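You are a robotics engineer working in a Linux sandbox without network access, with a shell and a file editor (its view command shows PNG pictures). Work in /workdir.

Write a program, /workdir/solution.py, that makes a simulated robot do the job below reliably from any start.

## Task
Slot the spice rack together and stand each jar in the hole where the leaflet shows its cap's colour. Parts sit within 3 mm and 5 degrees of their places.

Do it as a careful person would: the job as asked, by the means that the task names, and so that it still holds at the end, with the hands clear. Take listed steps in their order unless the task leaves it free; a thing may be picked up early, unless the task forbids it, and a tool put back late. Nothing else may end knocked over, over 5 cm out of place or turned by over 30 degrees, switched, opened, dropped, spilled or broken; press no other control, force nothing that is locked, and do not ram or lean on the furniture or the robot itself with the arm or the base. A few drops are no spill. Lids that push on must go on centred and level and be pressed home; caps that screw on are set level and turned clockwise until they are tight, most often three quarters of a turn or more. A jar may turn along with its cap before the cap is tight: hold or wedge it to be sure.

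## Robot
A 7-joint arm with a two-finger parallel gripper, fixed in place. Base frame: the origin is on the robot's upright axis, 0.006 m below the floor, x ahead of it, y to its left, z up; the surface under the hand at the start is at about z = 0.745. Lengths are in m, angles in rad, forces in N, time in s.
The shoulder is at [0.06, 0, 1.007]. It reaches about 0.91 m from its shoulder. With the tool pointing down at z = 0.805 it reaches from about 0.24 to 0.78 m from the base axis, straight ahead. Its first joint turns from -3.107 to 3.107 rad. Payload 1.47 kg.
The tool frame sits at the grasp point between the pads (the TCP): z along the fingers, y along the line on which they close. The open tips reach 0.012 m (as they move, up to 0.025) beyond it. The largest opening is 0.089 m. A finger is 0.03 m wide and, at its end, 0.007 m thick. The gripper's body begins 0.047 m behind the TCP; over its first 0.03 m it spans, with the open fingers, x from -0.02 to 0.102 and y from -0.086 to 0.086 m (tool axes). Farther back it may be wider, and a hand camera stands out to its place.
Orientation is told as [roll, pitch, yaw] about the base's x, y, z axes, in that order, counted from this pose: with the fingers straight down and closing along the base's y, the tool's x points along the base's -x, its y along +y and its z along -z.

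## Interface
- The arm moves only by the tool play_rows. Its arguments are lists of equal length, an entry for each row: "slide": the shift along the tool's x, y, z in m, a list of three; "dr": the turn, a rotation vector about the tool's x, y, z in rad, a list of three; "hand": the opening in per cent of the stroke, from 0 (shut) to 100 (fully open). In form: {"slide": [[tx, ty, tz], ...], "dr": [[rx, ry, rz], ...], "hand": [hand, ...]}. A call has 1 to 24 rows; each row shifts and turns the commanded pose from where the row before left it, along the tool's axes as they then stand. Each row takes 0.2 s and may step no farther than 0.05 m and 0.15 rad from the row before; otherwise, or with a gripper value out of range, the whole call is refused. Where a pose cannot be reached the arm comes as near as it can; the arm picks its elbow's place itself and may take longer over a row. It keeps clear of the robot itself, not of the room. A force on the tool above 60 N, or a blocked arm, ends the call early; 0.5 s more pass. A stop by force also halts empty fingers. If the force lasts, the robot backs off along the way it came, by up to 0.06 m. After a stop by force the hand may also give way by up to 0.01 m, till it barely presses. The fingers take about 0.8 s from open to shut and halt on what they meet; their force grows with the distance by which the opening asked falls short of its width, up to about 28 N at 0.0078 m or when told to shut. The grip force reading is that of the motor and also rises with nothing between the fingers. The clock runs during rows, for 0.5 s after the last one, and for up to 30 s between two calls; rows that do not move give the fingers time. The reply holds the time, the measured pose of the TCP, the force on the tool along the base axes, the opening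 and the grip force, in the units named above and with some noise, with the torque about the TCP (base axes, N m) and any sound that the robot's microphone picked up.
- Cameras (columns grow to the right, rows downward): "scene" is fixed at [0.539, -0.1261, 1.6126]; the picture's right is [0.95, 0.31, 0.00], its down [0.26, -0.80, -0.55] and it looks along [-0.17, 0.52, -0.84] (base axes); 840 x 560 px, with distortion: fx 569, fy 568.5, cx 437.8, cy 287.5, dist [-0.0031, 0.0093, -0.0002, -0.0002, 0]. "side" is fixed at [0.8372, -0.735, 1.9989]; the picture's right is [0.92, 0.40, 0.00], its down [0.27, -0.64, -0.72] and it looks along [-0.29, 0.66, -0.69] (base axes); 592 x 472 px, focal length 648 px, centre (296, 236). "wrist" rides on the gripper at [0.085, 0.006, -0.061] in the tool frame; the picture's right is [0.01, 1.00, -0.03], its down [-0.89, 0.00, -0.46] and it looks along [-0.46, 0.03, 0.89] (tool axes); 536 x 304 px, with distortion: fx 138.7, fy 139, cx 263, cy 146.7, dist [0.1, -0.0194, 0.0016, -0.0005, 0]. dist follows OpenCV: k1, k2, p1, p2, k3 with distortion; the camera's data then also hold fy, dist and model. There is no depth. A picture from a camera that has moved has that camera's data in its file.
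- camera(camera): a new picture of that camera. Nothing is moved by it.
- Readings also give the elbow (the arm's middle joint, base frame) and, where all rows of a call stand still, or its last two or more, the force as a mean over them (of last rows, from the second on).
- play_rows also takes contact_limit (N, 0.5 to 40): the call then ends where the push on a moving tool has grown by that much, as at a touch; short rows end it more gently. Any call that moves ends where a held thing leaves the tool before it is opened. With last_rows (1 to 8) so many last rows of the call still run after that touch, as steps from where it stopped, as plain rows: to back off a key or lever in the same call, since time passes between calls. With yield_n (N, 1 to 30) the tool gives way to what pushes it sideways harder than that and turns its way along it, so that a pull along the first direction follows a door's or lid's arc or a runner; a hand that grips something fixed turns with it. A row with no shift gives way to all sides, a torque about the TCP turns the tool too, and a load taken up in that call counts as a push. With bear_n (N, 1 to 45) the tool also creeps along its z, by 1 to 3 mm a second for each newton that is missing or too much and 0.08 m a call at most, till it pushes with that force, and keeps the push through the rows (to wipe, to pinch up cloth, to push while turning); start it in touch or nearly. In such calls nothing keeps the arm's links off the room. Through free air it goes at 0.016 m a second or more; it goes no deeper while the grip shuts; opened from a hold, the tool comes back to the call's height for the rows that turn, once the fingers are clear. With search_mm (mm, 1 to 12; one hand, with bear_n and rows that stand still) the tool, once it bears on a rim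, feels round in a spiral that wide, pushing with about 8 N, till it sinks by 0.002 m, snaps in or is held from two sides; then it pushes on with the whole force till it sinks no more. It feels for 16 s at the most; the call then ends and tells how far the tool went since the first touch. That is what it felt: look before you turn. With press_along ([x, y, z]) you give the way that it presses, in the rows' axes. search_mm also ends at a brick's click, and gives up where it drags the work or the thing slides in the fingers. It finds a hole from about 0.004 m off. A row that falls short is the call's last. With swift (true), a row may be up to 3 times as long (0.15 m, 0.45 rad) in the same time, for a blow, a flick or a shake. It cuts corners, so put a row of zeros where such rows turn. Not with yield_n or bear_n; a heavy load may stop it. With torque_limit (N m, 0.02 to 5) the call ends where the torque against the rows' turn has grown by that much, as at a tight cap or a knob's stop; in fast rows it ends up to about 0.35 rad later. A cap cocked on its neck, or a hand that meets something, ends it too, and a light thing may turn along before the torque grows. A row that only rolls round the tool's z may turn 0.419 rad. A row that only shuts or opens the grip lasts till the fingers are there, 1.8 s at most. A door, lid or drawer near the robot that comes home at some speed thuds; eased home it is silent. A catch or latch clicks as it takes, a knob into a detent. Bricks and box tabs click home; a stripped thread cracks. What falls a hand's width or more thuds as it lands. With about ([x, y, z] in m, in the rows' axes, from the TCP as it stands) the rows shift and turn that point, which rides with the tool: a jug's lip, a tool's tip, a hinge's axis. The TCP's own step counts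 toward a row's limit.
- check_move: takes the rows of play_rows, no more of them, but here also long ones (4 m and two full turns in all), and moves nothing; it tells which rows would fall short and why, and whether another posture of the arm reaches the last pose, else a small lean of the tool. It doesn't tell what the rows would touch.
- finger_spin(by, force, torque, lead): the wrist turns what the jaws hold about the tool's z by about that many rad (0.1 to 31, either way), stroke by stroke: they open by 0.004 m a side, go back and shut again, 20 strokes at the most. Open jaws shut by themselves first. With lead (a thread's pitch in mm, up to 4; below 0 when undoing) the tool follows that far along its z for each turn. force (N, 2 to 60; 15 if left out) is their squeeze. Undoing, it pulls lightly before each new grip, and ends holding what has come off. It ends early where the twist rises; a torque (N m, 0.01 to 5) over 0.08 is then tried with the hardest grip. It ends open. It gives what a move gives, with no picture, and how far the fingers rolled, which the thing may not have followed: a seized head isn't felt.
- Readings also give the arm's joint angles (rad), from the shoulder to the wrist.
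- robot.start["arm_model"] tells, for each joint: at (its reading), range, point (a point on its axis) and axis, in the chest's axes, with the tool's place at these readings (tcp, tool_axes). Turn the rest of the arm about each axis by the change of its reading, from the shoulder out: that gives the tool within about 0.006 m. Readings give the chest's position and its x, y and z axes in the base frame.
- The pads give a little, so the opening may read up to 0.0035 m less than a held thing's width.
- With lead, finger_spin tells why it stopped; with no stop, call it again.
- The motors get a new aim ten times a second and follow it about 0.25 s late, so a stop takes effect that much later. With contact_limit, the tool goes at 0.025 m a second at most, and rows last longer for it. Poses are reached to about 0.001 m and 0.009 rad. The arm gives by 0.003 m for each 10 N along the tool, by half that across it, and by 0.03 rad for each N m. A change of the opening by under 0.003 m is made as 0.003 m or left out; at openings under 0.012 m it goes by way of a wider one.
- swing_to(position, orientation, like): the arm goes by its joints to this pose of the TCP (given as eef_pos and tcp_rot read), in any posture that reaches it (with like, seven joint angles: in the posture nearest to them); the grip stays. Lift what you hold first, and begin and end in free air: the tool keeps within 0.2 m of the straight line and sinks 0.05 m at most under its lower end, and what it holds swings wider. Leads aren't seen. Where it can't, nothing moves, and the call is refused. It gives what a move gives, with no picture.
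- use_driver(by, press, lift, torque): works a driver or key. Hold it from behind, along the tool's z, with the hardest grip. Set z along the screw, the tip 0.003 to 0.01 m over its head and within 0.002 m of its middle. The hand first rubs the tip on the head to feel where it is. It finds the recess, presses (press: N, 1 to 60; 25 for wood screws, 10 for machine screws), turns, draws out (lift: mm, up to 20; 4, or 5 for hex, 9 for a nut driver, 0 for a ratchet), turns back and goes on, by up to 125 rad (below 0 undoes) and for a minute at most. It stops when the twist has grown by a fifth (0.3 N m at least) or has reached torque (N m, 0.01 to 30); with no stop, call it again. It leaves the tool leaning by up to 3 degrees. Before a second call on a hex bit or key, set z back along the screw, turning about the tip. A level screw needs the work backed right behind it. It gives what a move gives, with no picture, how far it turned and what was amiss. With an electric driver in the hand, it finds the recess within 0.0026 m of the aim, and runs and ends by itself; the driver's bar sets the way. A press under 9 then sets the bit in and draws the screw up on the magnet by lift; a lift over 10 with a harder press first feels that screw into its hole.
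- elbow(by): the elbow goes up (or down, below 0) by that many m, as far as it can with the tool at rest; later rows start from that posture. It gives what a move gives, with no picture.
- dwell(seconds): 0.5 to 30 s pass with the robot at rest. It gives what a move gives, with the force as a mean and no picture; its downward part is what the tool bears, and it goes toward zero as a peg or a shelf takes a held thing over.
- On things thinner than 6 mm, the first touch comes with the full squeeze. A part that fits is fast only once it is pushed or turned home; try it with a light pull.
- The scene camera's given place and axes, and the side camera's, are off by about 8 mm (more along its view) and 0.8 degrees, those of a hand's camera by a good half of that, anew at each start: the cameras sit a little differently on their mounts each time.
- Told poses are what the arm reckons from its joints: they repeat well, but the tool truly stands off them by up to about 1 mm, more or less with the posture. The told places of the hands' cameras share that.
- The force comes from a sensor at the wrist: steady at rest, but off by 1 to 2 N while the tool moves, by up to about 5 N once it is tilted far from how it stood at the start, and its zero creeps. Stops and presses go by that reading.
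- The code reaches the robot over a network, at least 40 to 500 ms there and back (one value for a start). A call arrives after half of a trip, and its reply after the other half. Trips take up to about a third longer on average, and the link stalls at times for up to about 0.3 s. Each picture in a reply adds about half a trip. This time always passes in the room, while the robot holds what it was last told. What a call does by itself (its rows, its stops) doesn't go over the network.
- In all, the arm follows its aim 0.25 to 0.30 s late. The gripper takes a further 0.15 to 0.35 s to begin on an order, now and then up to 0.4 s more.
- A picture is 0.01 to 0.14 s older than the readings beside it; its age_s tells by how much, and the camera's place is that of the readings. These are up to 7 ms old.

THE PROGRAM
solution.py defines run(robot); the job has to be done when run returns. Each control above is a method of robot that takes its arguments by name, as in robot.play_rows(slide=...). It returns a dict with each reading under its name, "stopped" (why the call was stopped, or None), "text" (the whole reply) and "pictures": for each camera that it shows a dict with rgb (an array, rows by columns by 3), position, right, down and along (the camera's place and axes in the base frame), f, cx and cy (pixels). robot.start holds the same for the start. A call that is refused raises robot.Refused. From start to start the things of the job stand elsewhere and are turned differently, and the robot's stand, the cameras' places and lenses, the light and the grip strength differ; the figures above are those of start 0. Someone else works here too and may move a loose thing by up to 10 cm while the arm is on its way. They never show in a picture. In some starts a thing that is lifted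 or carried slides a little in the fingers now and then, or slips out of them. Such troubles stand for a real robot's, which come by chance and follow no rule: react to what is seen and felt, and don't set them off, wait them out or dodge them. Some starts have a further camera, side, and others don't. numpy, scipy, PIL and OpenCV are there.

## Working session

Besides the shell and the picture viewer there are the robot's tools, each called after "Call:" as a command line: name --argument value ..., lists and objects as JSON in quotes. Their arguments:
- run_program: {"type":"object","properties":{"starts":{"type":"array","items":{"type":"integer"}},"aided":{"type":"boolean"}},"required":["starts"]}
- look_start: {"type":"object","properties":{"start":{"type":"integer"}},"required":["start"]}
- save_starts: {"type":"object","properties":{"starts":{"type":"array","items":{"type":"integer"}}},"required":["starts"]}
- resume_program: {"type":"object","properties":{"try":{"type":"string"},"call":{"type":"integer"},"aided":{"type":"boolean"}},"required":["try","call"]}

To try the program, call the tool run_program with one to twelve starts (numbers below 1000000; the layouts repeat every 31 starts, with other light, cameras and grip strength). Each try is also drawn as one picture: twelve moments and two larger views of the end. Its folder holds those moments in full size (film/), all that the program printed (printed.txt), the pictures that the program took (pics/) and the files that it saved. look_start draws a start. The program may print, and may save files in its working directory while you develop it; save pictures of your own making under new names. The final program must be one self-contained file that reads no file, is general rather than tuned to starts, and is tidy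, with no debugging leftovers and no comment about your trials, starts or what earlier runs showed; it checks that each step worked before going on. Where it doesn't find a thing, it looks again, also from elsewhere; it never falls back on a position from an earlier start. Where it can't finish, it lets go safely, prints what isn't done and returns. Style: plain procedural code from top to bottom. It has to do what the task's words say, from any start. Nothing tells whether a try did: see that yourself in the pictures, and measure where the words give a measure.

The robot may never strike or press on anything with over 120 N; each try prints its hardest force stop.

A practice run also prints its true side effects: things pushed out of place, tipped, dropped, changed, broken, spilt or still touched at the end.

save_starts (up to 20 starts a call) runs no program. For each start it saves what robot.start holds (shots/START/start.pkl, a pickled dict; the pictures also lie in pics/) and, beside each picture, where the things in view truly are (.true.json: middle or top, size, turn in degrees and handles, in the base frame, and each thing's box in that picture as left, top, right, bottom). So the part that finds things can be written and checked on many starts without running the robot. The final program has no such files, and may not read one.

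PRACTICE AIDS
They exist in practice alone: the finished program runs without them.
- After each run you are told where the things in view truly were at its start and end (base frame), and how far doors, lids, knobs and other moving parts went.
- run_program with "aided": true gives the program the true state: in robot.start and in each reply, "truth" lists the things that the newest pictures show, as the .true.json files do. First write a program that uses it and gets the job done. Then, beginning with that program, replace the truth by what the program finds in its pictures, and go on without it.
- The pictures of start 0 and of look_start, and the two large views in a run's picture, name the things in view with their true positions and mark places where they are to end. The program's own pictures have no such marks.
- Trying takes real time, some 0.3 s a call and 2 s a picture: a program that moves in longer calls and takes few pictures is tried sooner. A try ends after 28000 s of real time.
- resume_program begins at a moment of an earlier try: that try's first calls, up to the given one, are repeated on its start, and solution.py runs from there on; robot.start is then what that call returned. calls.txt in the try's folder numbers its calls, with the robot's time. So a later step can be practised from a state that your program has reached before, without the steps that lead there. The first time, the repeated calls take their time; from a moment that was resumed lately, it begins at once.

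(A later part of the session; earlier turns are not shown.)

```bash
cd /workdir && ls && cat src/a_shapes.py src/d_motion.py
```

```text
ba.py
build.sh
cal0.pkl
cal1.0.pkl
cal2.2.pkl
crop.py
dev.py
ed.py
exp
harness.py
meas.py
mont.py
o1.txt
pics
runs
shots
solution.py
src
start0
summ.py
t_a.py
t_b.py
t_cal.py
t_dim.py
t_grip.py
t_grip2.py
t_held.py
t_leaf.py
t_plan.py
t_search.py
t_view.py
t_x.py
v
import contextlib

import cv2
import numpy as np
from scipy import ndimage
from scipy.optimize import linear_sum_assignment
from scipy.spatial.transform import Rotation

MM = 0.001
DEG = np.pi / 180
UP = np.array([0.0, 0.0, 1.0])


# ---------------------------------------------------------------- frames

def turn(vector):
    """Rotation matrix of a rotation vector."""
    return cv2.Rodrigues(np.asarray(vector, float))[0]


def rotvec(matrix):
    return Rotation.from_matrix(matrix[:3, :3]).as_rotvec()


def frame(place=(0, 0, 0), axes=np.eye(3)):
    pose = np.eye(4)
    pose[:3, :3] = axes
    pose[:3, 3] = place
    return pose


def inverse(pose):
    return frame(-pose[:3, :3].T @ pose[:3, 3], pose[:3, :3].T)


def outward(pose, points):
    """Points given in a frame, told in its parent frame."""
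    return np.asarray(points) @ pose[:3, :3].T + pose[:3, 3]


def inward(pose, points):
    """Points given in the parent frame, told in the frame."""
    return (np.asarray(points) - pose[:3, 3]) @ pose[:3, :3]


def shifted(pose, by):
    return frame(pose[:3, 3] + by, pose[:3, :3])


def turned(pose, vector, about):
    """The pose after a turn about a point; both are given in its parent frame."""
    rotation = turn(vector)
    return frame(about + rotation @ (pose[:3, 3] - about), rotation @ pose[:3, :3])


def unit(vectors):
    return vectors / (np.linalg.norm(vectors, axis=-1, keepdims=True) + 1e-12)


def cross(a, b):
    return np.array([a[1] * b[2] - a[2] * b[1], a[2] * b[0] - a[0] * b[2], a[0] * b[1] - a[1] * b[0]])


def wrap(angle):
    return (angle + np.pi) % (2 * np.pi) - np.pi


def bearing(vector):
    return np.arctan2(vector[1], vector[0])


def apart(pose, other):
    return np.linalg.norm(pose[:3, 3] - other[:3, 3])


# ---------------------------------------------------------------- shapes
# Every thing is a flat outline (its x and y) with a thickness (its z). Measures are
# nominal millimetres; the true size of the kit is measured as one common scale.

FLAT = np.eye(3)
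ON_EDGE = turn([np.pi / 2, 0, 0])
FACE_DOWN = turn([np.pi, 0, 0])
HALF_TURN = frame(axes=turn(np.pi * UP))

BOARD = 6.0
FOOT_HEIGHT = 18.0
SLOT_DEPTH = 11.7
SIDE_X = 121.85
RISER_Y = 16.5
RISER_HEIGHT = 61.4
ROW_Y = 35.7
HOLE_PITCH = 45.0
FRONT_SHOULDER = 39.8
SHELF_SHOULDER = 61.5
BACK_SHOULDER = 91.8
SIDE_HEIGHT = 106.8
TAB = 15.0
JAR_RADIUS = 18.7
JAR_HEIGHT = 85.2
CAP_RADIUS = 18.2
CAP_HEIGHT = 18.3
TRAY = 8.0
BATTEN = 8.0
HOLES = [(i * HOLE_PITCH, y) for y in (ROW_Y, -ROW_Y) for i in range(-2, 3)]

# The leaflet leans back on a stand. Its plan shows the rack from above, with a dot for each cap.
LEANING = turn([60 * DEG, 0, 0])
PLAN_HEIGHT = 45.0
PLAN_SCALE = 0.49
PLAN_TO_MIDDLE = np.array([-100.0, 105.0, 0.0])
DOTS = np.array(HOLES) * PLAN_SCALE


def oblong(x, y, length, width):
    return np.array([[-1, -1], [1, -1], [1, 1], [-1, 1]]) * [length / 2, width / 2] + [x, y]


def circle(x, y, radius):
    angles = np.arange(32) * np.pi / 16
    return np.c_[x + radius * np.cos(angles), y + radius * np.sin(angles)]


def side_outline():
    marks = [60, ROW_Y + 20, ROW_Y + 10, ROW_Y - 10, ROW_Y - 20, 9, 10 - ROW_Y, -10 - ROW_Y, -60]
    heights = [SHELF_SHOULDER, BACK_SHOULDER, SIDE_HEIGHT, BACK_SHOULDER, SHELF_SHOULDER,
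               FRONT_SHOULDER, FRONT_SHOULDER + TAB, FRONT_SHOULDER]
    corners = [(-60, 0), (60, 0)] + [(x, height) for i, height in enumerate(heights) for x in marks[i:i + 2]]
    return np.array(corners, float) - [0, SIDE_HEIGHT / 2]


def make_shape(outline, holes, thickness):
    """Points along the rims with their outward normals, and a map of the distance to the outline."""
    rim, normals = [], []
    for loop in [outline] + [hole[::-1] for hole in holes]:
        for a, b in zip(loop, np.roll(loop, -1, 0)):
            count = max(1, int(np.linalg.norm(b - a) / 4))
            rim += [a + (b - a) * (i + 0.5) / count for i in range(count)]
            normals += [unit(np.array([b[1] - a[1], a[0] - b[0]]))] * count
    half = np.r_[np.abs(outline).max(0), thickness / 2]
    corner = half[:2] + 30
    solid = np.zeros((int(corner[1] * 8), int(corner[0] * 8)), np.uint8)
    for loop, value in [(outline, 1)] + [(hole, 0) for hole in holes]:
        cv2.fillPoly(solid, [np.round((loop + corner) * 4).astype(np.int32)], value)
    field = (ndimage.distance_transform_edt(1 - solid) - ndimage.distance_transform_edt(solid)) / 4
    inner = np.argwhere(field[::24, ::24] < -2)[:, ::-1] * 6.0 - corner
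    return dict(rim=np.array(rim), normals=np.array(normals), half=half, corner=corner,
                field=field.astype(np.float32), inner=inner)


SHAPES = {
    "foot": make_shape(oblong(0, 0, 270, 140), [oblong(-SIDE_X, 0, 7, 121), oblong(SIDE_X, 0, 7, 121),
                                                oblong(0, RISER_Y, 221, 7)], FOOT_HEIGHT),
    "side": make_shape(side_outline(), [], BOARD),
    "riser": make_shape(oblong(0, 0, 220, RISER_HEIGHT), [], BOARD),
    "shelf": make_shape(oblong(0, 0, 270, 54), [oblong(-SIDE_X, 0, 7, 41), oblong(SIDE_X, 0, 7, 41)], BOARD),
    "holder": make_shape(oblong(0, 0, 270, 54), [oblong(-SIDE_X, 0, 7, 21), oblong(SIDE_X, 0, 7, 21)]
                         + [circle(i * HOLE_PITCH, 0, 20) for i in range(-2, 3)], BOARD),
    "jar": make_shape(circle(0, 0, JAR_RADIUS), [], JAR_HEIGHT),
    "plan": make_shape(oblong(0, 0, 270, 140) * PLAN_SCALE, [circle(*dot, 18 * PLAN_SCALE) for dot in DOTS], 0.1),
    "leaflet": make_shape(oblong(0, 0, 460, 330), [], 4),
}


def shape_distance(shape, points):
    """Signed distance of points from a shape, both in the shape's own millimetres."""
    cells = (points[..., :2] + shape["corner"]) * 4
    near = np.clip(cells, 0, np.array(shape["field"].shape[::-1]) - 1)
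    index = (near + 0.5).astype(int)
    across = shape["field"][index[..., 1], index[..., 0]] + np.linalg.norm(cells - near, axis=-1) / 4
    along = np.abs(points[..., 2]) - shape["half"][2]
    return np.hypot(np.maximum(across, 0), np.maximum(along, 0)) + np.minimum(np.maximum(across, along), 0)


def distance_to(w, thing, points):
    """Signed distance in metres of points in the base frame from a thing."""
    return shape_distance(SHAPES[thing["kind"]], inward(thing["pose"], points) / w["mm"]) * w["mm"]


def surface_points(w, kind):
    """Points all over a thing's skin, in metres in its own frame."""
    shape = SHAPES[kind]
    half = shape["half"][2]
    layers = [(shape["rim"], z) for z in np.linspace(-half, half, 2 + int(half / 6))]
    layers += [(shape["inner"][::3], z) for z in (-half, half)]
    return np.vstack([np.c_[points, np.full(len(points), z)] for points, z in layers]) * w["mm"]


# ---------------------------------------------------------------- the robot's body

SHOULDER = np.array([0.06, 0.0, 1.007])
UPPER_ARM = 0.2977
FOREARM = 0.3512
FOREARM_CRANK = 12.75 * DEG
WRIST_OFFSET = 0.076
HAND_LENGTH = 0.247
FULL_STRETCH = UPPER_ARM + FOREARM - 0.006
WIDEST = 0.089
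CAMERA_IN_TOOL = np.array([0.089, 0.0, -0.063])


def tool_pose(reading):
    axes = Rotation.from_euler("xyz", reading["tcp_rot"]).as_matrix() @ np.diag([-1.0, 1.0, -1.0])
    return frame(reading["eef_pos"], axes)


def tip_reach(opening):
    """How far the fingertips stand beyond the TCP at an opening."""
    return np.sqrt(0.055 ** 2 - (opening / 2 - 0.009) ** 2) - 0.030


def hand_boxes(opening):
    """The gripper with its linkage and camera as boxes: (pose in the tool frame, half sizes)."""
    pivot = np.array([35.0, -91.0])
    joint = np.array([opening / MM / 2 + 26, tip_reach(opening) / MM - 61])
    along = unit(joint - pivot)
    elbow = pivot + 48 * along + 18 * np.array([along[1], -along[0]])
    links = [(joint + [-22.5, 61], joint + [-22.5, 21], 15.5, 3.5),
             (joint + [-16, 53], joint + [-16, 19], 8, 3),
             (joint + [-17, 17], joint + [14, -14], 8, 6),
             (joint + [-15, 15] + 5 * along, [20, -76], 14, 6),
             (elbow, pivot, 6.5, 6.5)]
    boxes = [([0, 0, -65], [0, 0, 0], [22, 48, 18]),
             ([0, 0, -120], [0, 0, 0], [35, 49, 37]),
             ([-46, 0, -100], [0, 0, 0], [12, 17, 21]),
             ([96, 0, -73], [0, -0.53, 0], [15, 17, 16]),
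             ([60, 0, -105], [0, 1.0, 0], [6, 9, 34])]
    for a, b, width, thickness in links:
        for way in (-1, 1):
            start, end = np.r_[0, way * a[0], a[1]], np.r_[0, way * b[0], b[1]]
            lean = np.arctan2(start[1] - end[1], end[2] - start[2])
            boxes.append(((start + end) / 2, [lean, 0, 0], [width, thickness, np.linalg.norm(end - start) / 2]))
    return [(frame(np.array(middle) * MM, turn(lean)), np.array(half) * MM) for middle, lean, half in boxes]


def hand_points(opening, spacing=0.007):
    """Points all over the gripper's skin, in the tool frame."""
    clouds = []
    for pose, half in hand_boxes(opening):
        step = spacing * (2 if pose[2, 3] < -0.09 else 1)
        lines = [np.linspace(-1, 1, 2 + int(2 * h / step)) for h in half]
        grid = np.stack(np.meshgrid(*lines), -1).reshape(-1, 3)
        clouds.append(outward(pose, grid[np.abs(grid).max(1) == 1] * half))
    return np.vstack(clouds)


def forearm(tool, elbow, wrist):
    """From a guess of the wrist's place: a better one, the forearm's own axis, and the elbow's axis."""
    hinge = unit(cross(wrist - elbow, SHOULDER - elbow))
    along = turn(FOREARM_CRANK * hinge) @ unit(wrist - elbow)
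    return outward(tool, -HAND_LENGTH * UP - WRIST_OFFSET * unit(along @ tool[:3, :3] * [1, 1, 0])), along, hinge


def posture(tool):
    """How the arm stands for a tool pose with its elbow raised.

    Gives the elbow's place, the distance from shoulder to wrist, how far the wrist is bent
    down from the forearm's axis (as a sine), and the angle of the last joint.
    """
    wrist = outward(tool, -HAND_LENGTH * UP)
    for _ in range(4):
        stretch, way = np.linalg.norm(wrist - SHOULDER), unit(wrist - SHOULDER)
        ahead = np.clip((stretch ** 2 + UPPER_ARM ** 2 - FOREARM ** 2) / (2 * stretch * UPPER_ARM), -0.999, 0.999)
        elbow = SHOULDER + UPPER_ARM * (ahead * way + np.sqrt(1 - ahead ** 2) * unit(UP - way[2] * way))
        wrist, along, hinge = forearm(tool, elbow, wrist)
    return elbow, stretch, cross(hinge, along) @ tool[:3, 2], bearing(along @ tool[:3, :3])


def arm_balls(tool, elbow):
    """Centres and radii of balls that cover the arm from its base to its flange."""
    top, flange = outward(tool, [-HAND_LENGTH * UP, -0.18 * UP])
    chain = [SHOULDER - 0.25 * UP, SHOULDER, elbow, forearm(tool, elbow, top)[0], top, flange]
    centres = np.vstack([np.linspace(a, b, 2 + int(np.linalg.norm(b - a) / 0.04)) for a, b in zip(chain, chain[1:])])
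    return centres, np.minimum(0.045 + 0.14 * np.linalg.norm(centres - flange, axis=1), 0.1)


# ---------------------------------------------------------------- moving the arm

AIM_SLACK = np.array([0.6 * MM] * 3 + [0.3 * DEG] * 3)


def facing(heading, pitch=0.0):
    """Tool axes with the fingers down and the camera's side to a heading; the pitch leans the fingers that way."""
    return turn(heading * UP) @ FACE_DOWN @ turn([0, pitch, 0])


def to_polar(pose):
    """A tool pose as azimuth, radius and height about the shoulder, heading against that azimuth, and lean."""
    axes, out = pose[:3, :3] @ FACE_DOWN, pose[:3, 3] - SHOULDER
    heading = np.arctan2(axes[1, 0] - axes[0, 1], axes[0, 0] + axes[1, 1])
    return np.r_[bearing(out), np.hypot(out[0], out[1]), pose[2, 3], wrap(heading - bearing(out)),
                 rotvec(turn(-heading * UP) @ axes)]


def from_polar(azimuth, radius, height, heading, *lean):
    place = np.r_[SHOULDER[:2] + radius * np.array([np.cos(azimuth), np.sin(azimuth)]), height]
    return frame(place, turn((azimuth + heading) * UP) @ turn(lean or (0, 0, 0)) @ FACE_DOWN)


def arc(start, end):
    """Poses from one to another round the shoulder, which keeps the wrist within its range."""
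    a, b = to_polar(start), to_polar(end)
    way = b - a
    length = np.linalg.norm([way[0] * max(a[1], b[1]), way[1], way[2]])
    angle = abs(way[0] + way[3]) + np.linalg.norm(way[4:])
    return [from_polar(*polar) for polar in np.linspace(a, b, 2 + int(max(length / 0.04, angle / 0.14)))[1:]]


def straight(start, end, stride=0.03):
    """Poses from one to another along a straight line."""
    swing, shift = rotvec(end @ inverse(start)), end[:3, 3] - start[:3, 3]
    shares = np.linspace(0, 1, 2 + int(max(np.linalg.norm(shift), 0.25 * np.linalg.norm(swing)) / stride))[1:]
    return [frame(start[:3, 3] + share * shift, turn(share * swing) @ start[:3, :3]) for share in shares]


def note_reply(w, reply, aim):
    """Keep the readings and the commanded pose, and notice a load that is gone."""
    w["now"], tool = reply, tool_pose(reply)
    ahead = np.clip(np.r_[aim[:3, 3] - tool[:3, 3], rotvec(aim @ inverse(tool))], -AIM_SLACK, AIM_SLACK)
    w["aim"] = frame(tool[:3, 3] + ahead[:3], turn(ahead[3:]) @ tool[:3, :3])
    if w["held"] is not None:
        w["held"]["pose"] = tool @ w["grip"]
        if reply["gripper_width"] < 1.5 * MM:
            lost, w["held"] = w["held"], None
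            raise RuntimeError(f"the {lost['name']} has slipped out of the fingers")


def play(w, poses, **options):
    """Run the tool through poses and let it settle. Gives False if the robot stopped on the way."""
    poses = poses + poses[-1:] * 2
    for first in range(0, len(poses), 24):
        rows = poses[first:first + 24]
        steps = [inverse(a) @ b for a, b in zip([w["aim"]] + rows, rows)]
        reply = w["robot"].play_rows(slide=[step[:3, 3].tolist() for step in steps],
                                     dr=[rotvec(step).tolist() for step in steps],
                                     hand=[100 * float(w["opening"] / WIDEST)] * len(rows), **options)
        note_reply(w, reply, rows[-1])
        if reply["stopped"] or apart(w["aim"], rows[-1]) > 0.01:
            return False
    return True


def move(w, poses):
    if not play(w, poses):
        raise RuntimeError(f"the arm did not get where it was sent ({w['now']['stopped'] or 'out of reach'})")


def creep(w, goal, push):
    """Go slowly towards a pose. Gives False if something pushes back with that many newtons first."""
    return play(w, straight(w["aim"], goal, 0.004), contact_limit=push)


def rise(w, height):
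    move(w, [within_reach(pose) for pose in straight(w["aim"], shifted(w["aim"], height * UP), 0.015)])


def set_jaws(w, opening):
    w["opening"] = min(opening, WIDEST)
    play(w, [w["aim"]])


def obstacles(w, but=None):
    return [thing for thing in w["things"] + [w["leaflet"]]
            if thing["pose"] is not None and thing is not w["held"] and thing is not but]


def room(w, things, points, radii=0.0):
    """The least distance of points, or of balls round them, from things; no more than 5 cm is told."""
    low, high = points.min(0), points.max(0)
    gaps = [0.05]
    for thing in things:
        place, size = thing["pose"][:3, 3], np.abs(thing["pose"][:3, :3]) @ SHAPES[thing["kind"]]["half"] * w["mm"]
        if np.all(np.abs(np.clip(place, low, high) - place) < size + np.max(radii) + 0.05):
            gaps.append(np.min(distance_to(w, thing, points) - radii))
    return min(gaps)


def links_clear(w, things, tool):
    """Whether the arm's links keep well clear of the table and of things at a tool pose."""
    centres, radii = arm_balls(tool, posture(tool)[0])
    over_table = np.hypot(*(centres - SHOULDER).T[:2]) > 0.15
    return room(w, things, centres, radii) > 0.005 and np.all((centres[:, 2] - radii)[over_table] > w["table"] + 0.02)


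def at_ease(tool):
    """Whether the arm takes a tool pose away from its limits and from a straight wrist."""
    _, stretch, bend, twist = posture(tool)
    heading = to_polar(tool)[3]
    return 0.19 < stretch < FULL_STRETCH and bend > 0.15 and abs(heading + wrap(twist - heading)) < 2.97


def within_reach(tool):
    """The tool pose, drawn in towards the shoulder if the arm is too short for it."""
    while FULL_STRETCH + 0.002 < posture(tool)[1] and to_polar(tool)[1] > 0.3:
        tool = shifted(tool, 0.003 * unit((SHOULDER - tool[:3, 3]) * [1, 1, 0]))
    return tool


def over_jars(w):
    """A height that clears a jar wherever it may have been put."""
    return w["table"] + (TRAY + JAR_HEIGHT) * w["mm"] + 0.015


def travel(w, goal):
    """Go to a tool pose in free air: up, across at the least height that clears everything, and down."""
    things, body = obstacles(w), hand_points(w["now"]["gripper_width"], 0.012)
    if w["held"] is not None:
        body = np.vstack([body, outward(w["grip"], surface_points(w, w["held"]["kind"]))])
    start = w["aim"]
    for height in max(start[2, 3], goal[2, 3]) + np.arange(0, 0.3, 0.01):
        first, last = [shifted(pose, (height - pose[2, 3]) * UP) for pose in (start, goal)]
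        across = [first] + arc(first, last) + [last]
        if all(outward(pose, body)[:, 2].min() > over_jars(w) and room(w, things, outward(pose, body)) > 0.018
               and links_clear(w, things, pose) for pose in map(within_reach, across)):
            move(w, [within_reach(pose) for pose in straight(start, first) + across + straight(last, goal)])
            if abs(w["now"]["joint angles"][2]) > 0.6:
                trace("elbow", w["now"]["joint angles"])
                note_reply(w, w["robot"].elbow(by=0.1), w["aim"])
                trace("  now", w["now"]["joint angles"])
            return
    raise RuntimeError("there is no free way for the arm")


def stand_back(w):
    """Go to a pose that leaves the table in view, and unwind the arm's joints there."""
    azimuth = to_polar(w["aim"])[0]
    travel(w, from_polar(azimuth, 0.33, 1.08, 0))
    if np.abs(w["now"]["joint angles"][2::2]).max() > 0.5:
        with contextlib.suppress(w["robot"].Refused):
            reply = w["robot"].swing_to(position=w["now"]["eef_pos"], orientation=w["now"]["tcp_rot"],
                                        like=[azimuth, -0.5, 0, 2.2, 0, 1.4, 0])
            note_reply(w, reply, tool_pose(reply))


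# ---------------------------------------------------------------- looking

ROUND_THE_FOOT = [(2.3, 0, 0.24), (1.5, 0.45, 0.26), (1.2, -0.1, 0.23), (0, 0.3, 0.26),
                  (0, -0.1, 0.23), (-1.2, -0.1, 0.23), (-1.5, 0.45, 0.26), (-2.3, 0, 0.24)]
OVER_THE_TABLE = [(0.27, -0.1, 0), (0.25, 0.08, 0), (0, -0.14, 0), (-0.28, -0.06, 0)]
ROUND_THE_TABLE = [(-0.3, -0.2, 0), (-0.25, 0.15, 0), (0.08, 0.2, 0), (0.33, 0.2, 0), (0.33, -0.2, 0), (0, -0.25, 0)]


def look(w, cameras=CAMERAS):
    return [make_shot(w, name, w["robot"].camera(camera=name)["pictures"][name]) for name in cameras]


def look_at(w, point, heading, pitch, height, cameras=("wrist",)):
    """Take pictures with the hand's camera aimed at a point from a height, or from as near there as the arm gets."""
    axes = facing(bearing(point - SHOULDER) + heading, pitch)
    sight = axes @ w["sight"]
    polar = to_polar(frame(point + sight * height / sight[2] - axes @ CAMERA_IN_TOOL, axes))
    polar[1] = max(polar[1], 0.33)
    hand = hand_points(WIDEST, 0.012)
    while polar[1] > 0.34 and (posture(from_polar(*polar))[1] > FULL_STRETCH - 0.01
                               or room(w, obstacles(w), outward(from_polar(*polar), hand)) < 0.025):
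        polar += [0, -0.01, 0.003, 0, 0, 0, 0]
    if w["held"] is None:
        w["opening"] = WIDEST
    travel(w, from_polar(*polar))
    return look(w, cameras)


def find_foot(w):
    """Find the rack's foot roughly, first from the fixed camera, then from the hand's."""
    shot = make_shot(w, "scene", w["robot"].start["pictures"]["scene"])
    w["middle"] = view_middle(w, shot)
    for heading in (None, 0.0, 1.2, -1.2):
        if heading is None:
            stand_back(w)
        for shot in look(w, ["scene"]) if heading is None else look_at(w, w["middle"], heading, 0.3, 0.42, CAMERAS):
            spot = spot_foot(w, shot)
            if spot:
                w["middle"] = spot[0][:3, 3]
                return
    raise RuntimeError("the rack's foot is not to be seen")


def beds(w):
    """Level places on the trays under the flat boards, the most central first."""
    boards = [thing["pose"] for thing in obstacles(w) if thing["kind"] in ("shelf", "holder")]
    spots = [pose @ frame(np.array([x, 0, -BOARD / 2 - BATTEN]) * w["mm"]) for pose in boards for x in (0, -50, 50)]
    return sorted(spots, key=lambda spot: sum(apart(spot, other) for other in boards))


def survey(w):
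    """Look at the table from all round: fit the cameras, find all things and read the leaflet."""
    for thing in w["things"]:
        thing["pose"] = None
    find_foot(w)
    shots = look(w, ["scene"])
    for heading, pitch, height in ROUND_THE_FOOT:
        shots += look_at(w, w["middle"], heading, pitch, height)
    if not calibrate(w, shots):
        raise RuntimeError("the pictures of the rack's foot do not agree")
    for tour, span in [(OVER_THE_TABLE, 0.45), (ROUND_THE_TABLE, 0.55)]:
        for point in outward(w["foot"]["pose"], tour):
            shots += look_at(w, point, 0, 0.25, 0.32)
        search(w, shots, w["things"], w["middle"], span)
        fit(w, shots, [([thing], RESTING) for thing in obstacles(w, w["leaflet"])], (2, 1.5, 1, 1), CAMERAS, True)
        w["table"] = w["foot"]["pose"][2, 3] - FOOT_HEIGHT / 2 * w["mm"]
        w["order"] = read_leaflet(w, shots)
        trace("survey", w["order"], [thing["name"] for thing in w["things"] if thing["pose"] is None], w["mm"])
        if w["order"] and all(thing["pose"] is not None for thing in w["things"]):
            break
    if w["order"] is None:
        raise RuntimeError("the leaflet's plan cannot be read")
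    w["beds"] = beds(w)


def rack(w):
    """The foot and the boards that have been slotted into it."""
    return [thing for thing in w["things"] if thing["home"] is not None and thing["kind"] != "jar"]


def loose(w):
    return [thing for thing in w["things"] if thing["home"] is None and thing is not w["held"]]


def refit(w, shots, things, stiffness, guesses=(), reaches=(6, 4, 2, 1)):
    """Fit a rigid group anew, from where it is and from further guesses of its first thing's pose.

    Gives False, and leaves the group as it was, if the pictures do not bear it out.
    """
    before = [thing["pose"] for thing in things]
    best, best_poses = 0.8, before
    for guess in [before[0], *guesses]:
        for thing, pose in zip(things, before):
            thing["pose"] = guess @ inverse(before[0]) @ pose
        fit(w, shots, [(things, stiffness)], reaches)
        found = np.average([merit(w, shots, thing) / ENOUGH[thing["kind"]] for thing in things],
                           weights=[thing["shown"] + 1 for thing in things])
        trace("refit", things[0]["name"], round(found, 2), [thing["shown"] for thing in things], np.round((inverse(before[0]) @ things[0]["pose"])[:3, 3] / MM, 1), np.round(rotvec(inverse(before[0]) @ things[0]["pose"]) / DEG, 1)) if guess is before[0] or found > best + 0.1 else 0
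        if found > best + 0.1:
            best, best_poses = found, [thing["pose"] for thing in things]
    for thing, pose in zip(things, best_poses):
        thing["pose"] = frame(pose[:3, 3], turn(rotvec(pose)))
    return best_poses is not before


def is_gone(w, shots, thing):
    """Whether pictures that show a thing's place plainly do not show the thing there."""
    pose = thing["pose"]
    fit(w, shots, [([thing], leeway([0.3] * 3, [0.1] * 3))], (2, 1.5))
    found, thing["pose"] = merit(w, shots, thing), pose
    trace("gone?", thing["name"], round(found, 2), thing["shown"]) if found < 0.3 and thing["shown"] > 40 else 0
    return thing["shown"] > 50 and found < 0.4 * ENOUGH[thing["kind"]]


def follow_rack(w, shots):
    """Measure where the rack now stands; the jars in it go along. Gives False if it is not seen."""
    foot, before = w["foot"], w["foot"]["pose"]
    if not refit(w, shots, rack(w), LEVEL) or foot["support"] < 0.65:
        guesses = likely_poses(w, shots, foot, FLAT, before[:3, 3], 0.13)[:6]
        if not refit(w, shots, rack(w), LEVEL, [pose @ twin for pose in guesses for twin in (np.eye(4), HALF_TURN)]):
            return False
    for jar in w["things"]:
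        if jar["kind"] == "jar" and jar["home"] is not None:
            jar["pose"] = foot["pose"] @ inverse(before) @ jar["pose"]
    return True


def look_round(w, point):
    """Look at a point from several sides and find anew every loose thing that is not where it was."""
    stand_back(w)
    shots = look(w, ["scene"])
    point = np.r_[point[:2], w["table"]]
    tours = [[(point, heading, pitch, 0.3) for heading, pitch in [(-1.5, 0), (0, 0.1), (0, 0.5), (1.5, 0)]],
             [(spot, 0, 0.25, 0.34) for spot in outward(w["foot"]["pose"], OVER_THE_TABLE)],
             [(spot, 0, 0.25, 0.3) for spot in outward(w["foot"]["pose"], ROUND_THE_TABLE)]]
    for tour in tours:
        for view in tour:
            shots += look_at(w, *view)
        follow_rack(w, shots)
        for thing in loose(w):
            if thing["pose"] is not None and not refit(w, shots, [thing], RESTING) and thing["shown"] > 60:
                thing["pose"] = None
        search(w, shots, [thing for thing in loose(w) if thing["pose"] is None], w["middle"], 0.5)
        if all(thing["pose"] is not None for thing in loose(w)):
            return
```

```bash
cd /workdir && cat src/e_task.py
```

```text
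# ---------------------------------------------------------------- choosing a grasp

AMPLE = 0.005
RELEASE = 0.005

# How each thing stands, its width between the jaws, and where it is pinched: ahead, height, the fingers' pitch.
BY_THE_EDGES = (FLAT, 54, [(x, 2, pitch) for pitch in (0, 15) for x in (26, 0, -26, 45, -45)])
GRASPS = {
    "side": (ON_EDGE, BOARD, [(x, z, pitch) for x, z, pitches in [(27, 20, (0, 20, -20, 35)), (-25, -18, (0, 15))]
                              for pitch in pitches]),
    "riser": (ON_EDGE, BOARD, [(x, 12, pitch) for pitch in (0, 20, -20) for x in (26, 0, -26)]),
    "shelf": BY_THE_EDGES,
    "holder": BY_THE_EDGES,
    "jar": (FLAT, 2 * CAP_RADIUS, [(0, 18, 0), (0, 36, 0), (0, 39, 0), (0, 31, 20), (0, 31, -20), (0, 31, 35),
                                   (0, 31, 45), (4, 15, -45), (4, 15, -30), (-2, 15, 65), (0, 31, 55),
                                   (0, 0, -90), (0, 0, 90), (2, 0, -65), (-2, 0, 115)]),
}


def twins(kind):
    """The turns after which a thing looks the same."""
    if kind == "jar":
        return [frame(axes=turn(angle * DEG * UP)) for angle in range(0, 360, 10)]
    half_turns = [] if kind == "side" else np.eye(3) * np.pi
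    return [np.eye(4)] + [frame(axes=turn(vector)) for vector in half_turns]


def grasp_styles(w, kind):
    """Ways to hold a thing, the best first: its pose in the tool frame, and its width between the jaws."""
    upright, width, spots = GRASPS[kind]
    width *= w["mm"]
    pinch = frame((tip_reach(width) - 0.01) * UP)
    tools = [frame(np.array([x, 0, z]) * w["mm"], facing(heading, pitch * DEG))
             for x, z, pitch in spots for heading in ([0, np.pi] if kind == "side" else [0])]
    return [(pinch @ inverse(tool) @ frame(axes=upright), width) for tool in tools]


def height_range(w, kind, pose):
    heights = outward(pose, surface_points(w, kind))[:, 2]
    return heights.min(), heights.max()


def best_hold(w, thing, poses, style, slack):
    """Of the tool poses that hold a thing in one style at one of some poses, a roomy one: (room, tool pose)."""
    grip, width = style
    things, hand = obstacles(w, thing), np.vstack([hand_points(width), hand_points(min(width + slack, WIDEST))])
    best = (-1.0, None)
    for pose in poses:
        floor = min(height_range(w, thing["kind"], pose)[0], w["table"] + TRAY * w["mm"])
        for tool in sorted(pose @ twins(thing["kind"]) @ inverse(grip), key=lambda tool: -tool[:2, 0] @ tool[:2, 3]):
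            cost = 0.0002 * wrap(bearing(tool[:, 0]) - bearing(tool[:, 3])) ** 2 + 0.01 * abs(tool[2, 1])
            if tool[2, 2] > 0 or abs(tool[2, 1]) > 0.4 or best[0] > 0.012 - cost:
                continue
            if all(at_ease(at) and links_clear(w, things, at) for at in (tool, shifted(tool, 0.1 * UP))):
                points = outward(tool, hand)
                gap = min(room(w, things, points), room(w, things, points + 0.02 * UP),
                          3 * (points[:, 2].min() - floor), 0.012)
                best = max(best, (gap - cost, tool), key=lambda hold: hold[0])
        if best[0] > AMPLE:
            break
    return best


def ways_to_leave(w, thing, goals, least_room):
    """The styles of grasp that can leave a thing at one of some poses: (rank, style, room, tool pose)."""
    ways = [(rank, style, *best_hold(w, thing, goals, style, RELEASE))
            for rank, style in enumerate(grasp_styles(w, thing["kind"]))]
    return [way for way in ways if way[2] > least_room]


def choose_grasp(w, thing, pose, ways):
    """How best to take a thing from a pose so as to leave it in one of some ways; None if it cannot be done."""
    best, best_worth = None, -1.0
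    for rank, style, gap_there, leave in ways:
        for slack in (0.02, 0.008):
            cost = 0.0004 * rank + 0.002 * thing["tried"].count(rank) - 0.02 * slack
            if min(gap_there, AMPLE) - cost > best_worth:
                gap, take = best_hold(w, thing, [pose], style, slack)
                worth = min(gap, gap_there, AMPLE) - cost
                if gap > 0 and worth > best_worth:
                    best = dict(thing=thing, rank=rank, grip=style[0], width=style[1], slack=slack, take=take, leave=leave)
                    best_worth = worth
                    trace("note", best, gap=gap, there=gap_there)
    return best


def resting_poses(w, thing, attitude):
    """Poses of one attitude in which a thing can be left for a while: on the foot, or where a flat board lay."""
    spots, things = w["beds"], obstacles(w, thing)
    if thing["kind"] in ("side", "riser"):
        spots = [home_pose(w, frame([x, -15, FOOT_HEIGHT / 2])) for x in (0, -50, 50)]
        things = [other for other in things if other is not w["foot"]]
    height = -height_range(w, thing["kind"], frame(axes=attitude))[0]
    yaws = [0] if attitude is FLAT else np.arange(0, 2 * np.pi, np.pi / 6)
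    poses = [spot @ frame(height * UP, turn(yaw * UP) @ attitude) for spot in spots for yaw in yaws]
    return [pose for pose in poses if room(w, things, outward(pose, surface_points(w, thing["kind"]))) > 0.015]


def plan_move(w, thing, goal):
    """How to bring a thing to a goal, or else to a stop where it can be gripped anew; None if there is no way."""
    ways = ways_to_leave(w, thing, [goal], -0.001)
    plan = choose_grasp(w, thing, thing["pose"], ways)
    if plan:
        return dict(plan, direct=True)
    for attitude, _ in RESTS[thing["kind"]][:2]:
        stops = [pose for pose in resting_poses(w, thing, attitude) if choose_grasp(w, thing, pose, ways)]
        ways = ways_to_leave(w, thing, stops, 0.003)
        plan = choose_grasp(w, thing, thing["pose"], ways)
        if plan:
            return dict(plan, direct=False)
    return None


# ---------------------------------------------------------------- taking and placing

PECKS = [0.36 * MM * np.sqrt(k) * np.array([np.cos(2.4 * k), np.sin(2.4 * k), 0]) for k in range(18)]


def nearest_twin(kind, pose, like):
    """The pose, turned without changing its looks so as to lie as nearly like another as it can."""
    if kind == "jar":
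        axes = pose[:3, :3].T @ like[:3, :3]
        return pose @ frame(axes=turn(np.arctan2(axes[1, 0] - axes[0, 1], axes[0, 0] + axes[1, 1]) * UP))
    return max((pose @ twin for twin in twins(kind)), key=lambda twin: np.sum(twin[:3, :3] * like[:3, :3]))


def pick_up(w, plan):
    """Grip a thing and lift it clear, making sure from above and from between the fingers that it is still there."""
    thing, width = plan["thing"], plan["width"]
    kind, name = thing["kind"], thing["name"]
    tips = outward(plan["take"], hand_points(width))[:, 2].min()
    w["opening"] = min(width + plan["slack"], WIDEST)
    hover = max(height_range(w, kind, thing["pose"])[1] + 0.025, over_jars(w)) - tips
    travel(w, shifted(plan["take"], hover * UP))
    shots = look(w)
    if not refit(w, shots, [thing], LEVEL):
        raise RuntimeError(f"the {name} is not where it was")
    for other in loose(w):
        if other["pose"] is not None and apart(other["pose"], thing["pose"]) < 0.25 and is_gone(w, shots, other):
            raise RuntimeError(f"the {other['name']} is not where it was")
    thing["pose"] = thing["taken from"] = nearest_twin(kind, thing["pose"], plan["take"] @ plan["grip"])
    tool = thing["pose"] @ inverse(plan["grip"])
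    above = shifted(tool, (hover - 0.01) * UP)
    if not play(w, straight(w["aim"], above, 0.005) + straight(above, tool, 0.005), contact_limit=3):
        on_ledge = tips < w["table"] + (TRAY + BATTEN) * w["mm"]
        if apart(w["aim"], tool) > (0.008 if on_ledge else 0.002):
            raise RuntimeError(f"the fingers met something on their way to the {name}")
        rise(w, 0.001)
    if is_gone(w, look(w), thing):
        raise RuntimeError(f"the {name} is not between the fingers")
    set_jaws(w, 0)
    trace("gripped", w["now"]["gripper_width"], round(width, 4), w["now"]["ft_force"], w["now"]["moment"])
    if abs(w["now"]["gripper_width"] - width) > 0.0035:
        set_jaws(w, max(width, w["now"]["gripper_width"]) + plan["slack"])
        raise RuntimeError(f"the fingers did not close on the {name}")
    w["held"], w["grip"] = thing, inverse(tool_pose(w["now"])) @ thing["pose"]
    w["grip"][1, 3] = plan["grip"][1, 3]
    rise(w, 0.04)


def measure_grip(w, shots):
    """See how the load lies in the fingers, where it may have slid or swung. Gives False if it is not seen."""
    tool, load = tool_pose(w["now"]), w["held"]
    guesses = [tool @ frame([x, 0, z], turn([0, swing * DEG, 0])) @ w["grip"]
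               for swing in (0, -6, 6, -14, 14) for x in (0, -0.01, 0.01) for z in (0, 0.008)]
    seen = refit(w, shots, [load], leeway([4, 0.3, 4], [0.3, 4, 0.2], tool[:3, :3]), guesses[1:])
    w["grip"] = inverse(tool) @ load["pose"]
    return seen


def let_go(w):
    """Open the jaws a little and draw the hand up and away."""
    load, w["held"] = w["held"], None
    set_jaws(w, w["now"]["gripper_width"] + RELEASE)
    tips = outward(w["aim"], hand_points(w["opening"]))[:, 2].min()
    rise(w, max(height_range(w, load["kind"], load["pose"])[1] + 0.03 - tips, 0.07))


def put_down_here(w):
    """Lower the load until it bears on something, and let go."""
    drop = height_range(w, w["held"]["kind"], w["held"]["pose"])[0] - w["table"] + 0.005
    creep(w, shifted(w["aim"], -drop * UP), 2)
    let_go(w)


def set_down(w, goal):
    """Leave the load at a pose on a level place."""
    travel(w, shifted(goal, 0.04 * UP) @ inverse(w["grip"]))
    measure_grip(w, look(w))
    goal = nearest_twin(w["held"]["kind"], goal, w["held"]["pose"])
    move(w, straight(w["aim"], shifted(goal, 0.02 * UP) @ inverse(w["grip"])))
    put_down_here(w)


def home_pose(w, home):
    return w["foot"]["pose"] @ frame(home[:3, 3] * w["mm"], home[:3, :3])


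def with_ends_shifted(pose, ends, shifts):
    """A pose after two of its points have been shifted, the first as far as their fixed distance allows."""
    before, after = unit(ends[1] - ends[0]), unit(ends[1] + shifts[1] - ends[0] - shifts[0])
    return shifted(turned(pose, np.cross(before, after), ends[1]), shifts[1])


def feel_in(w, goal, ends, offsets, heights, weights):
    """Lower the load's two ends from one pair of heights over their goal to another, with a light touch.

    Where it is stopped, it lifts and tries a little aside, each end by its weight.
    Gives the ends' sideways offsets with which it went in, or None.
    """
    for peck in PECKS:
        tried = offsets + np.outer(weights, peck)
        above, below = [with_ends_shifted(goal, ends, tried + np.outer(pair, UP)) @ inverse(w["grip"])
                        for pair in heights]
        move(w, straight(w["aim"], above, 0.01))
        went_in = creep(w, below, 1.5)
        trace("peck", went_in, np.round((outward(w["held"]["pose"] @ inverse(goal), ends) - ends) @ w["foot"]["pose"][:3, :3] / MM, 1).tolist(), w["now"]["ft_force"], w["now"]["moment"])
        if went_in:
            return tried
    return None


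def side_offset(w, point):
    """How far the rack's side nearest to a point stands or leans off its place there."""
    side = min((part for part in rack(w) if part["kind"] == "side"),
               key=lambda part: np.linalg.norm(part["pose"][:3, 3] - point))
    way = w["foot"]["pose"][:3, 0]
    return way * (way @ (outward(side["pose"] @ inverse(home_pose(w, side["home"])), point) - point))


def slot_in(w, goal, depths):
    """Slot the held board home, one end after the other at each depth where it can catch."""
    kind = w["held"]["kind"]
    on_sides = kind in ("shelf", "holder")
    way = goal[:3, 0] * np.copysign(1, goal[:3, 0] @ w["aim"][:3, 0])
    ends = goal[:3, 3] + np.outer([1, -1], way) * (SIDE_X if on_sides else SHAPES[kind]["half"][0]) * w["mm"]
    ends[:, 2] = height_range(w, kind, goal)[0]
    leans = np.array([side_offset(w, end + depths[0] * UP) if on_sides else np.zeros(3) for end in ends])
    offsets = leans[[0, 0]]
    for depth in depths:
        offsets = feel_in(w, goal, ends, offsets, depth + np.array([[3, 12], [-5, 4]]) * MM, [1, 1])
        if offsets is None:
            return False
        if depth == depths[0]:
            offsets[1] += leans[1] - leans[0]
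        offsets = feel_in(w, goal, ends, offsets, depth + np.array([[-5, 3], [-8, -5]]) * MM, [0, 1])
        if offsets is None:
            return False
        offsets -= np.outer(offsets @ way, way) * on_sides
    return press_home(w, with_ends_shifted(goal, ends, offsets))


def stand_in(w, goal, depths):
    """Stand the held jar in its hole."""
    ends = goal[:3, 3] + np.outer([1, -1], goal[:3, 0])
    offsets = feel_in(w, goal, ends, np.zeros((2, 3)), depths[0] + np.array([[4, 4], [-8, -8]]) * MM, [2, 2])
    return offsets is not None and press_home(w, shifted(goal, offsets[0]))


def press_home(w, goal):
    """Lower the load until it bears; gives whether that is at its goal."""
    for push in (3, 6):
        creep(w, shifted(goal, -0.005 * UP) @ inverse(w["grip"]), push)
        trace("down", np.round((w["held"]["pose"] - goal)[:3, 3] / MM, 1), w["now"]["ft_force"], w["now"]["moment"])
        if w["held"]["pose"][2, 3] < goal[2, 3] + 0.003:
            return True
    return False


def put_in(w, home, depths, like):
    """Bring the load over its place in the rack, see exactly how both lie, lower it in and let go."""
    load = w["held"]
    for gap in (0.03, 0.05, 0.04):
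        goal = nearest_twin(load["kind"], home_pose(w, home), like)
        travel(w, shifted(goal, (depths[0] + gap) * UP) @ inverse(w["grip"]))
        shots = look(w)
        if measure_grip(w, shots) and follow_rack(w, shots) and apart(goal, home_pose(w, home)) < 0.01:
            goal = nearest_twin(load["kind"], home_pose(w, home), load["pose"])
            if (stand_in if load["kind"] == "jar" else slot_in)(w, goal, depths):
                let_go(w)
                return
    raise RuntimeError(f"the {load['name']} does not go in")


def in_place(w, thing, home):
    """Whether a thing, as last seen, sits at a place in the rack."""
    goal = nearest_twin(thing["kind"], home_pose(w, home), thing["pose"])
    trace("sits", thing["name"], np.round((thing["pose"] - goal)[:3, 3] @ w["foot"]["pose"][:3, :3] / MM, 1), np.round(rotvec(thing["pose"] @ inverse(goal)) @ w["foot"]["pose"][:3, :3] / DEG, 1)) if apart(thing["pose"], goal) < 0.03 else 0
    return apart(thing["pose"], goal) < 0.003 and np.linalg.norm(rotvec(thing["pose"] @ inverse(goal))) < 4 * DEG


def sits_well(w, shots, thing, home):
    """Whether the pictures show a thing at a place in the rack."""
    return refit(w, shots, [thing], leeway([1, 1, 2], [1, 1, 1]), reaches=(4, 2, 1.5, 1)) and in_place(w, thing, home)


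def look_at_rack(w):
    shots = [look_at(w, outward(w["foot"]["pose"], [x, 0, 0.04]), 0, 0.1, 0.21)[0] for x in (-0.1, 0.1)]
    return shots + look(w, ["scene"])


def check_placed(w, thing, home):
    """Make sure that a thing that has just been let go sits at its place, and count it to the rack."""
    shots = look(w) if thing["kind"] == "jar" else look_at_rack(w)
    if not (follow_rack(w, shots) and sits_well(w, shots, thing, home)):
        for heading in (-1.4, 1.4):
            shots += look_at(w, thing["pose"][:3, 3], heading, 0, 0.2)
        if not (follow_rack(w, shots) and sits_well(w, shots, thing, home)):
            raise RuntimeError(f"the {thing['name']} does not sit well")
    thing["home"] = home
    for part in rack(w)[1:] if thing["kind"] != "jar" else []:
        guess, part["pose"] = part["pose"], home_pose(w, part["home"])
        if part["kind"] == "side":
            refit(w, shots, [part], leeway([2, 0.2, 0.1], [0.05, 2, 0.2], w["foot"]["pose"][:3, :3]), [guess])


def free_hands(w):
    """Leave whatever is held on a free place, and bring the hand up clear of things."""
    load = w["held"]
    if load is not None:
        poses = [pose for attitude, _ in RESTS[load["kind"]] for pose in resting_poses(w, load, attitude)]
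        gap, tool = best_hold(w, load, poses, (w["grip"], w["now"]["gripper_width"]), RELEASE)
        set_down(w, tool @ w["grip"] if gap > 0 else load["taken from"])
    rise(w, max(w["table"] + 0.2 - w["aim"][2, 3], 0.005))


# ---------------------------------------------------------------- the job

def steps(w):
    """The leaflet's steps that are still open: what goes where on the foot, and how far above that it can catch."""
    floor = FOOT_HEIGHT / 2 - SLOT_DEPTH
    across = turn(np.pi / 2 * UP) @ ON_EDGE
    far = np.copysign(SIDE_X, w["foot"]["pose"][:3, 0] @ (w["middle"] - SHOULDER))
    todo = [("side", frame([x, 0, floor + SIDE_HEIGHT / 2], across), [SLOT_DEPTH]) for x in (far, -far)]
    todo += [("riser", frame([0, RISER_Y, floor + RISER_HEIGHT / 2], ON_EDGE), [SLOT_DEPTH]),
             ("shelf", frame([0, ROW_Y, floor + SHELF_SHOULDER + BOARD / 2]),
              [SIDE_HEIGHT - SHELF_SHOULDER, BACK_SHOULDER - SHELF_SHOULDER]),
             ("holder", frame([0, -ROW_Y, floor + FRONT_SHOULDER + BOARD / 2]), [TAB]),
             ("holder", frame([0, ROW_Y, floor + BACK_SHOULDER + BOARD / 2]), [TAB])]
    for colour, (x, y) in zip(w["order"], HOLES):
        bottom = floor + SHELF_SHOULDER + BOARD if y > 0 else FOOT_HEIGHT / 2
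        rim = floor + (BACK_SHOULDER if y > 0 else FRONT_SHOULDER) + BOARD
        todo.append((f"{colour} jar", frame([x, y, bottom + JAR_HEIGHT / 2]), [rim - bottom]))
    taken = [thing["home"] for thing in w["things"] if thing["home"] is not None]
    return [step for step in todo if all(apart(step[1], home) > 1 for home in taken)]


def attempt(w, name, home, depths):
    """Make one move with a thing of that name towards a place in the rack. Gives whether it now sits there."""
    things = [thing for thing in loose(w) if thing["name"] == name and thing["pose"] is not None]
    if not things:
        raise RuntimeError(f"the {name} is not to be seen")
    for thing in things:
        if in_place(w, thing, home):
            thing["home"] = home
            return True
    plans = [plan_move(w, thing, home_pose(w, home)) for thing in things]
    plan = max(filter(None, plans), key=lambda plan: (plan["direct"], to_polar(plan["take"])[1]), default=None)
    trace("plan", name, plan)
    if plan is None:
        raise RuntimeError(f"there is no way to take hold of the {name}")
    thing = plan["thing"]
    thing["tried"].append(plan["rank"])
    pick_up(w, plan)
    if plan["direct"]:
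        put_in(w, home, np.array(depths) * w["mm"], plan["leave"] @ plan["grip"])
        check_placed(w, thing, home)
    else:
        set_down(w, plan["leave"] @ plan["grip"])
    return plan["direct"]


def persist(action, w, *details):
    """Try an action up to three times. Gives whether it went through."""
    for _ in range(3):
        try:
            action(w, *details)
            return True
        except (RuntimeError, w["robot"].Refused) as setback:
            print(f"Trying again: {setback}.")
            trace("SETBACK", action.__name__, setback)
    return False


def do_step(w, name, home, depths):
    """Bring one thing to its place in the rack, looking round and trying again after any setback."""
    for _ in range(8):
        try:
            if attempt(w, name, home, depths):
                return True
        except (RuntimeError, w["robot"].Refused) as setback:
            print(f"Looking again: {setback}.")
            trace("SETBACK", setback)
            where = w["aim"][:3, 3]
            if not persist(free_hands, w):
                return False
            persist(look_round, w, where)
    return False


def inspect(w):
    """Look the rack over; a jar that is not seen at its place counts as loose again."""
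    shots = look_at_rack(w)
    for heading in (-1.4, 1.4):
        shots += look_at(w, outward(w["foot"]["pose"], 0.04 * UP), heading, 0, 0.24)
    if not follow_rack(w, shots):
        raise RuntimeError("the rack is not where it was")
    for thing in w["things"][1:]:
        if thing["home"] is not None and not sits_well(w, shots, thing, thing["home"]) and thing["shown"] > 40:
            print(f"The {thing['name']} does not seem to sit well.")
            if thing["kind"] == "jar":
                thing["home"] = None


def new_world(robot):
    boards = [("foot", "dark wood"), ("holder", "light wood"), ("holder", "light wood"), ("riser", "light wood"),
              ("side", "light wood"), ("side", "light wood"), ("shelf", "dark wood")]
    things = [dict(kind=kind, name=kind, tone=tone, pose=None, home=None, tried=[]) for kind, tone in boards]
    things += [dict(kind="jar", name=f"{tone} jar", tone=tone, pose=None, home=None, tried=[]) for tone in CAPS]
    things[0]["home"] = np.eye(4)
    tool = tool_pose(robot.start)
    return dict(robot=robot, now=robot.start, aim=tool, opening=WIDEST, held=None, grip=None, mm=MM, table=0.745,
                sight=robot.start["pictures"]["wrist"]["along"] @ tool[:3, :3], middle=tool[:3, 3],
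                mount={name: np.eye(4) for name in CAMERAS}, things=things, foot=things[0],
                leaflet=dict(kind="leaflet", pose=None), order=None, beds=[])


def run(robot):
    w = new_world(robot)
    if not persist(survey, w):
        print("Not done: the rack and the jars, as the table could not be made out.")
        return
    for _ in range(2):
        for name, home, depths in steps(w):
            if abs(w["now"]["joint angles"][2]) > 0.9 or w["now"]["joint angles"][5] < 0:
                persist(stand_back, w)
            if not do_step(w, name, home, depths) and (w["held"] is not None or "jar" not in name):
                break
        persist(inspect, w)
        if w["held"] is not None or not steps(w):
            break
    if not persist(free_hands, w) and w["held"] is not None:
        persist(put_down_here, w)
    persist(stand_back, w)
    left = [name for name, _, _ in steps(w)]
    print(f"Not done: {', '.join(left)}." if left else "The rack is built and each jar stands in its hole.")
```

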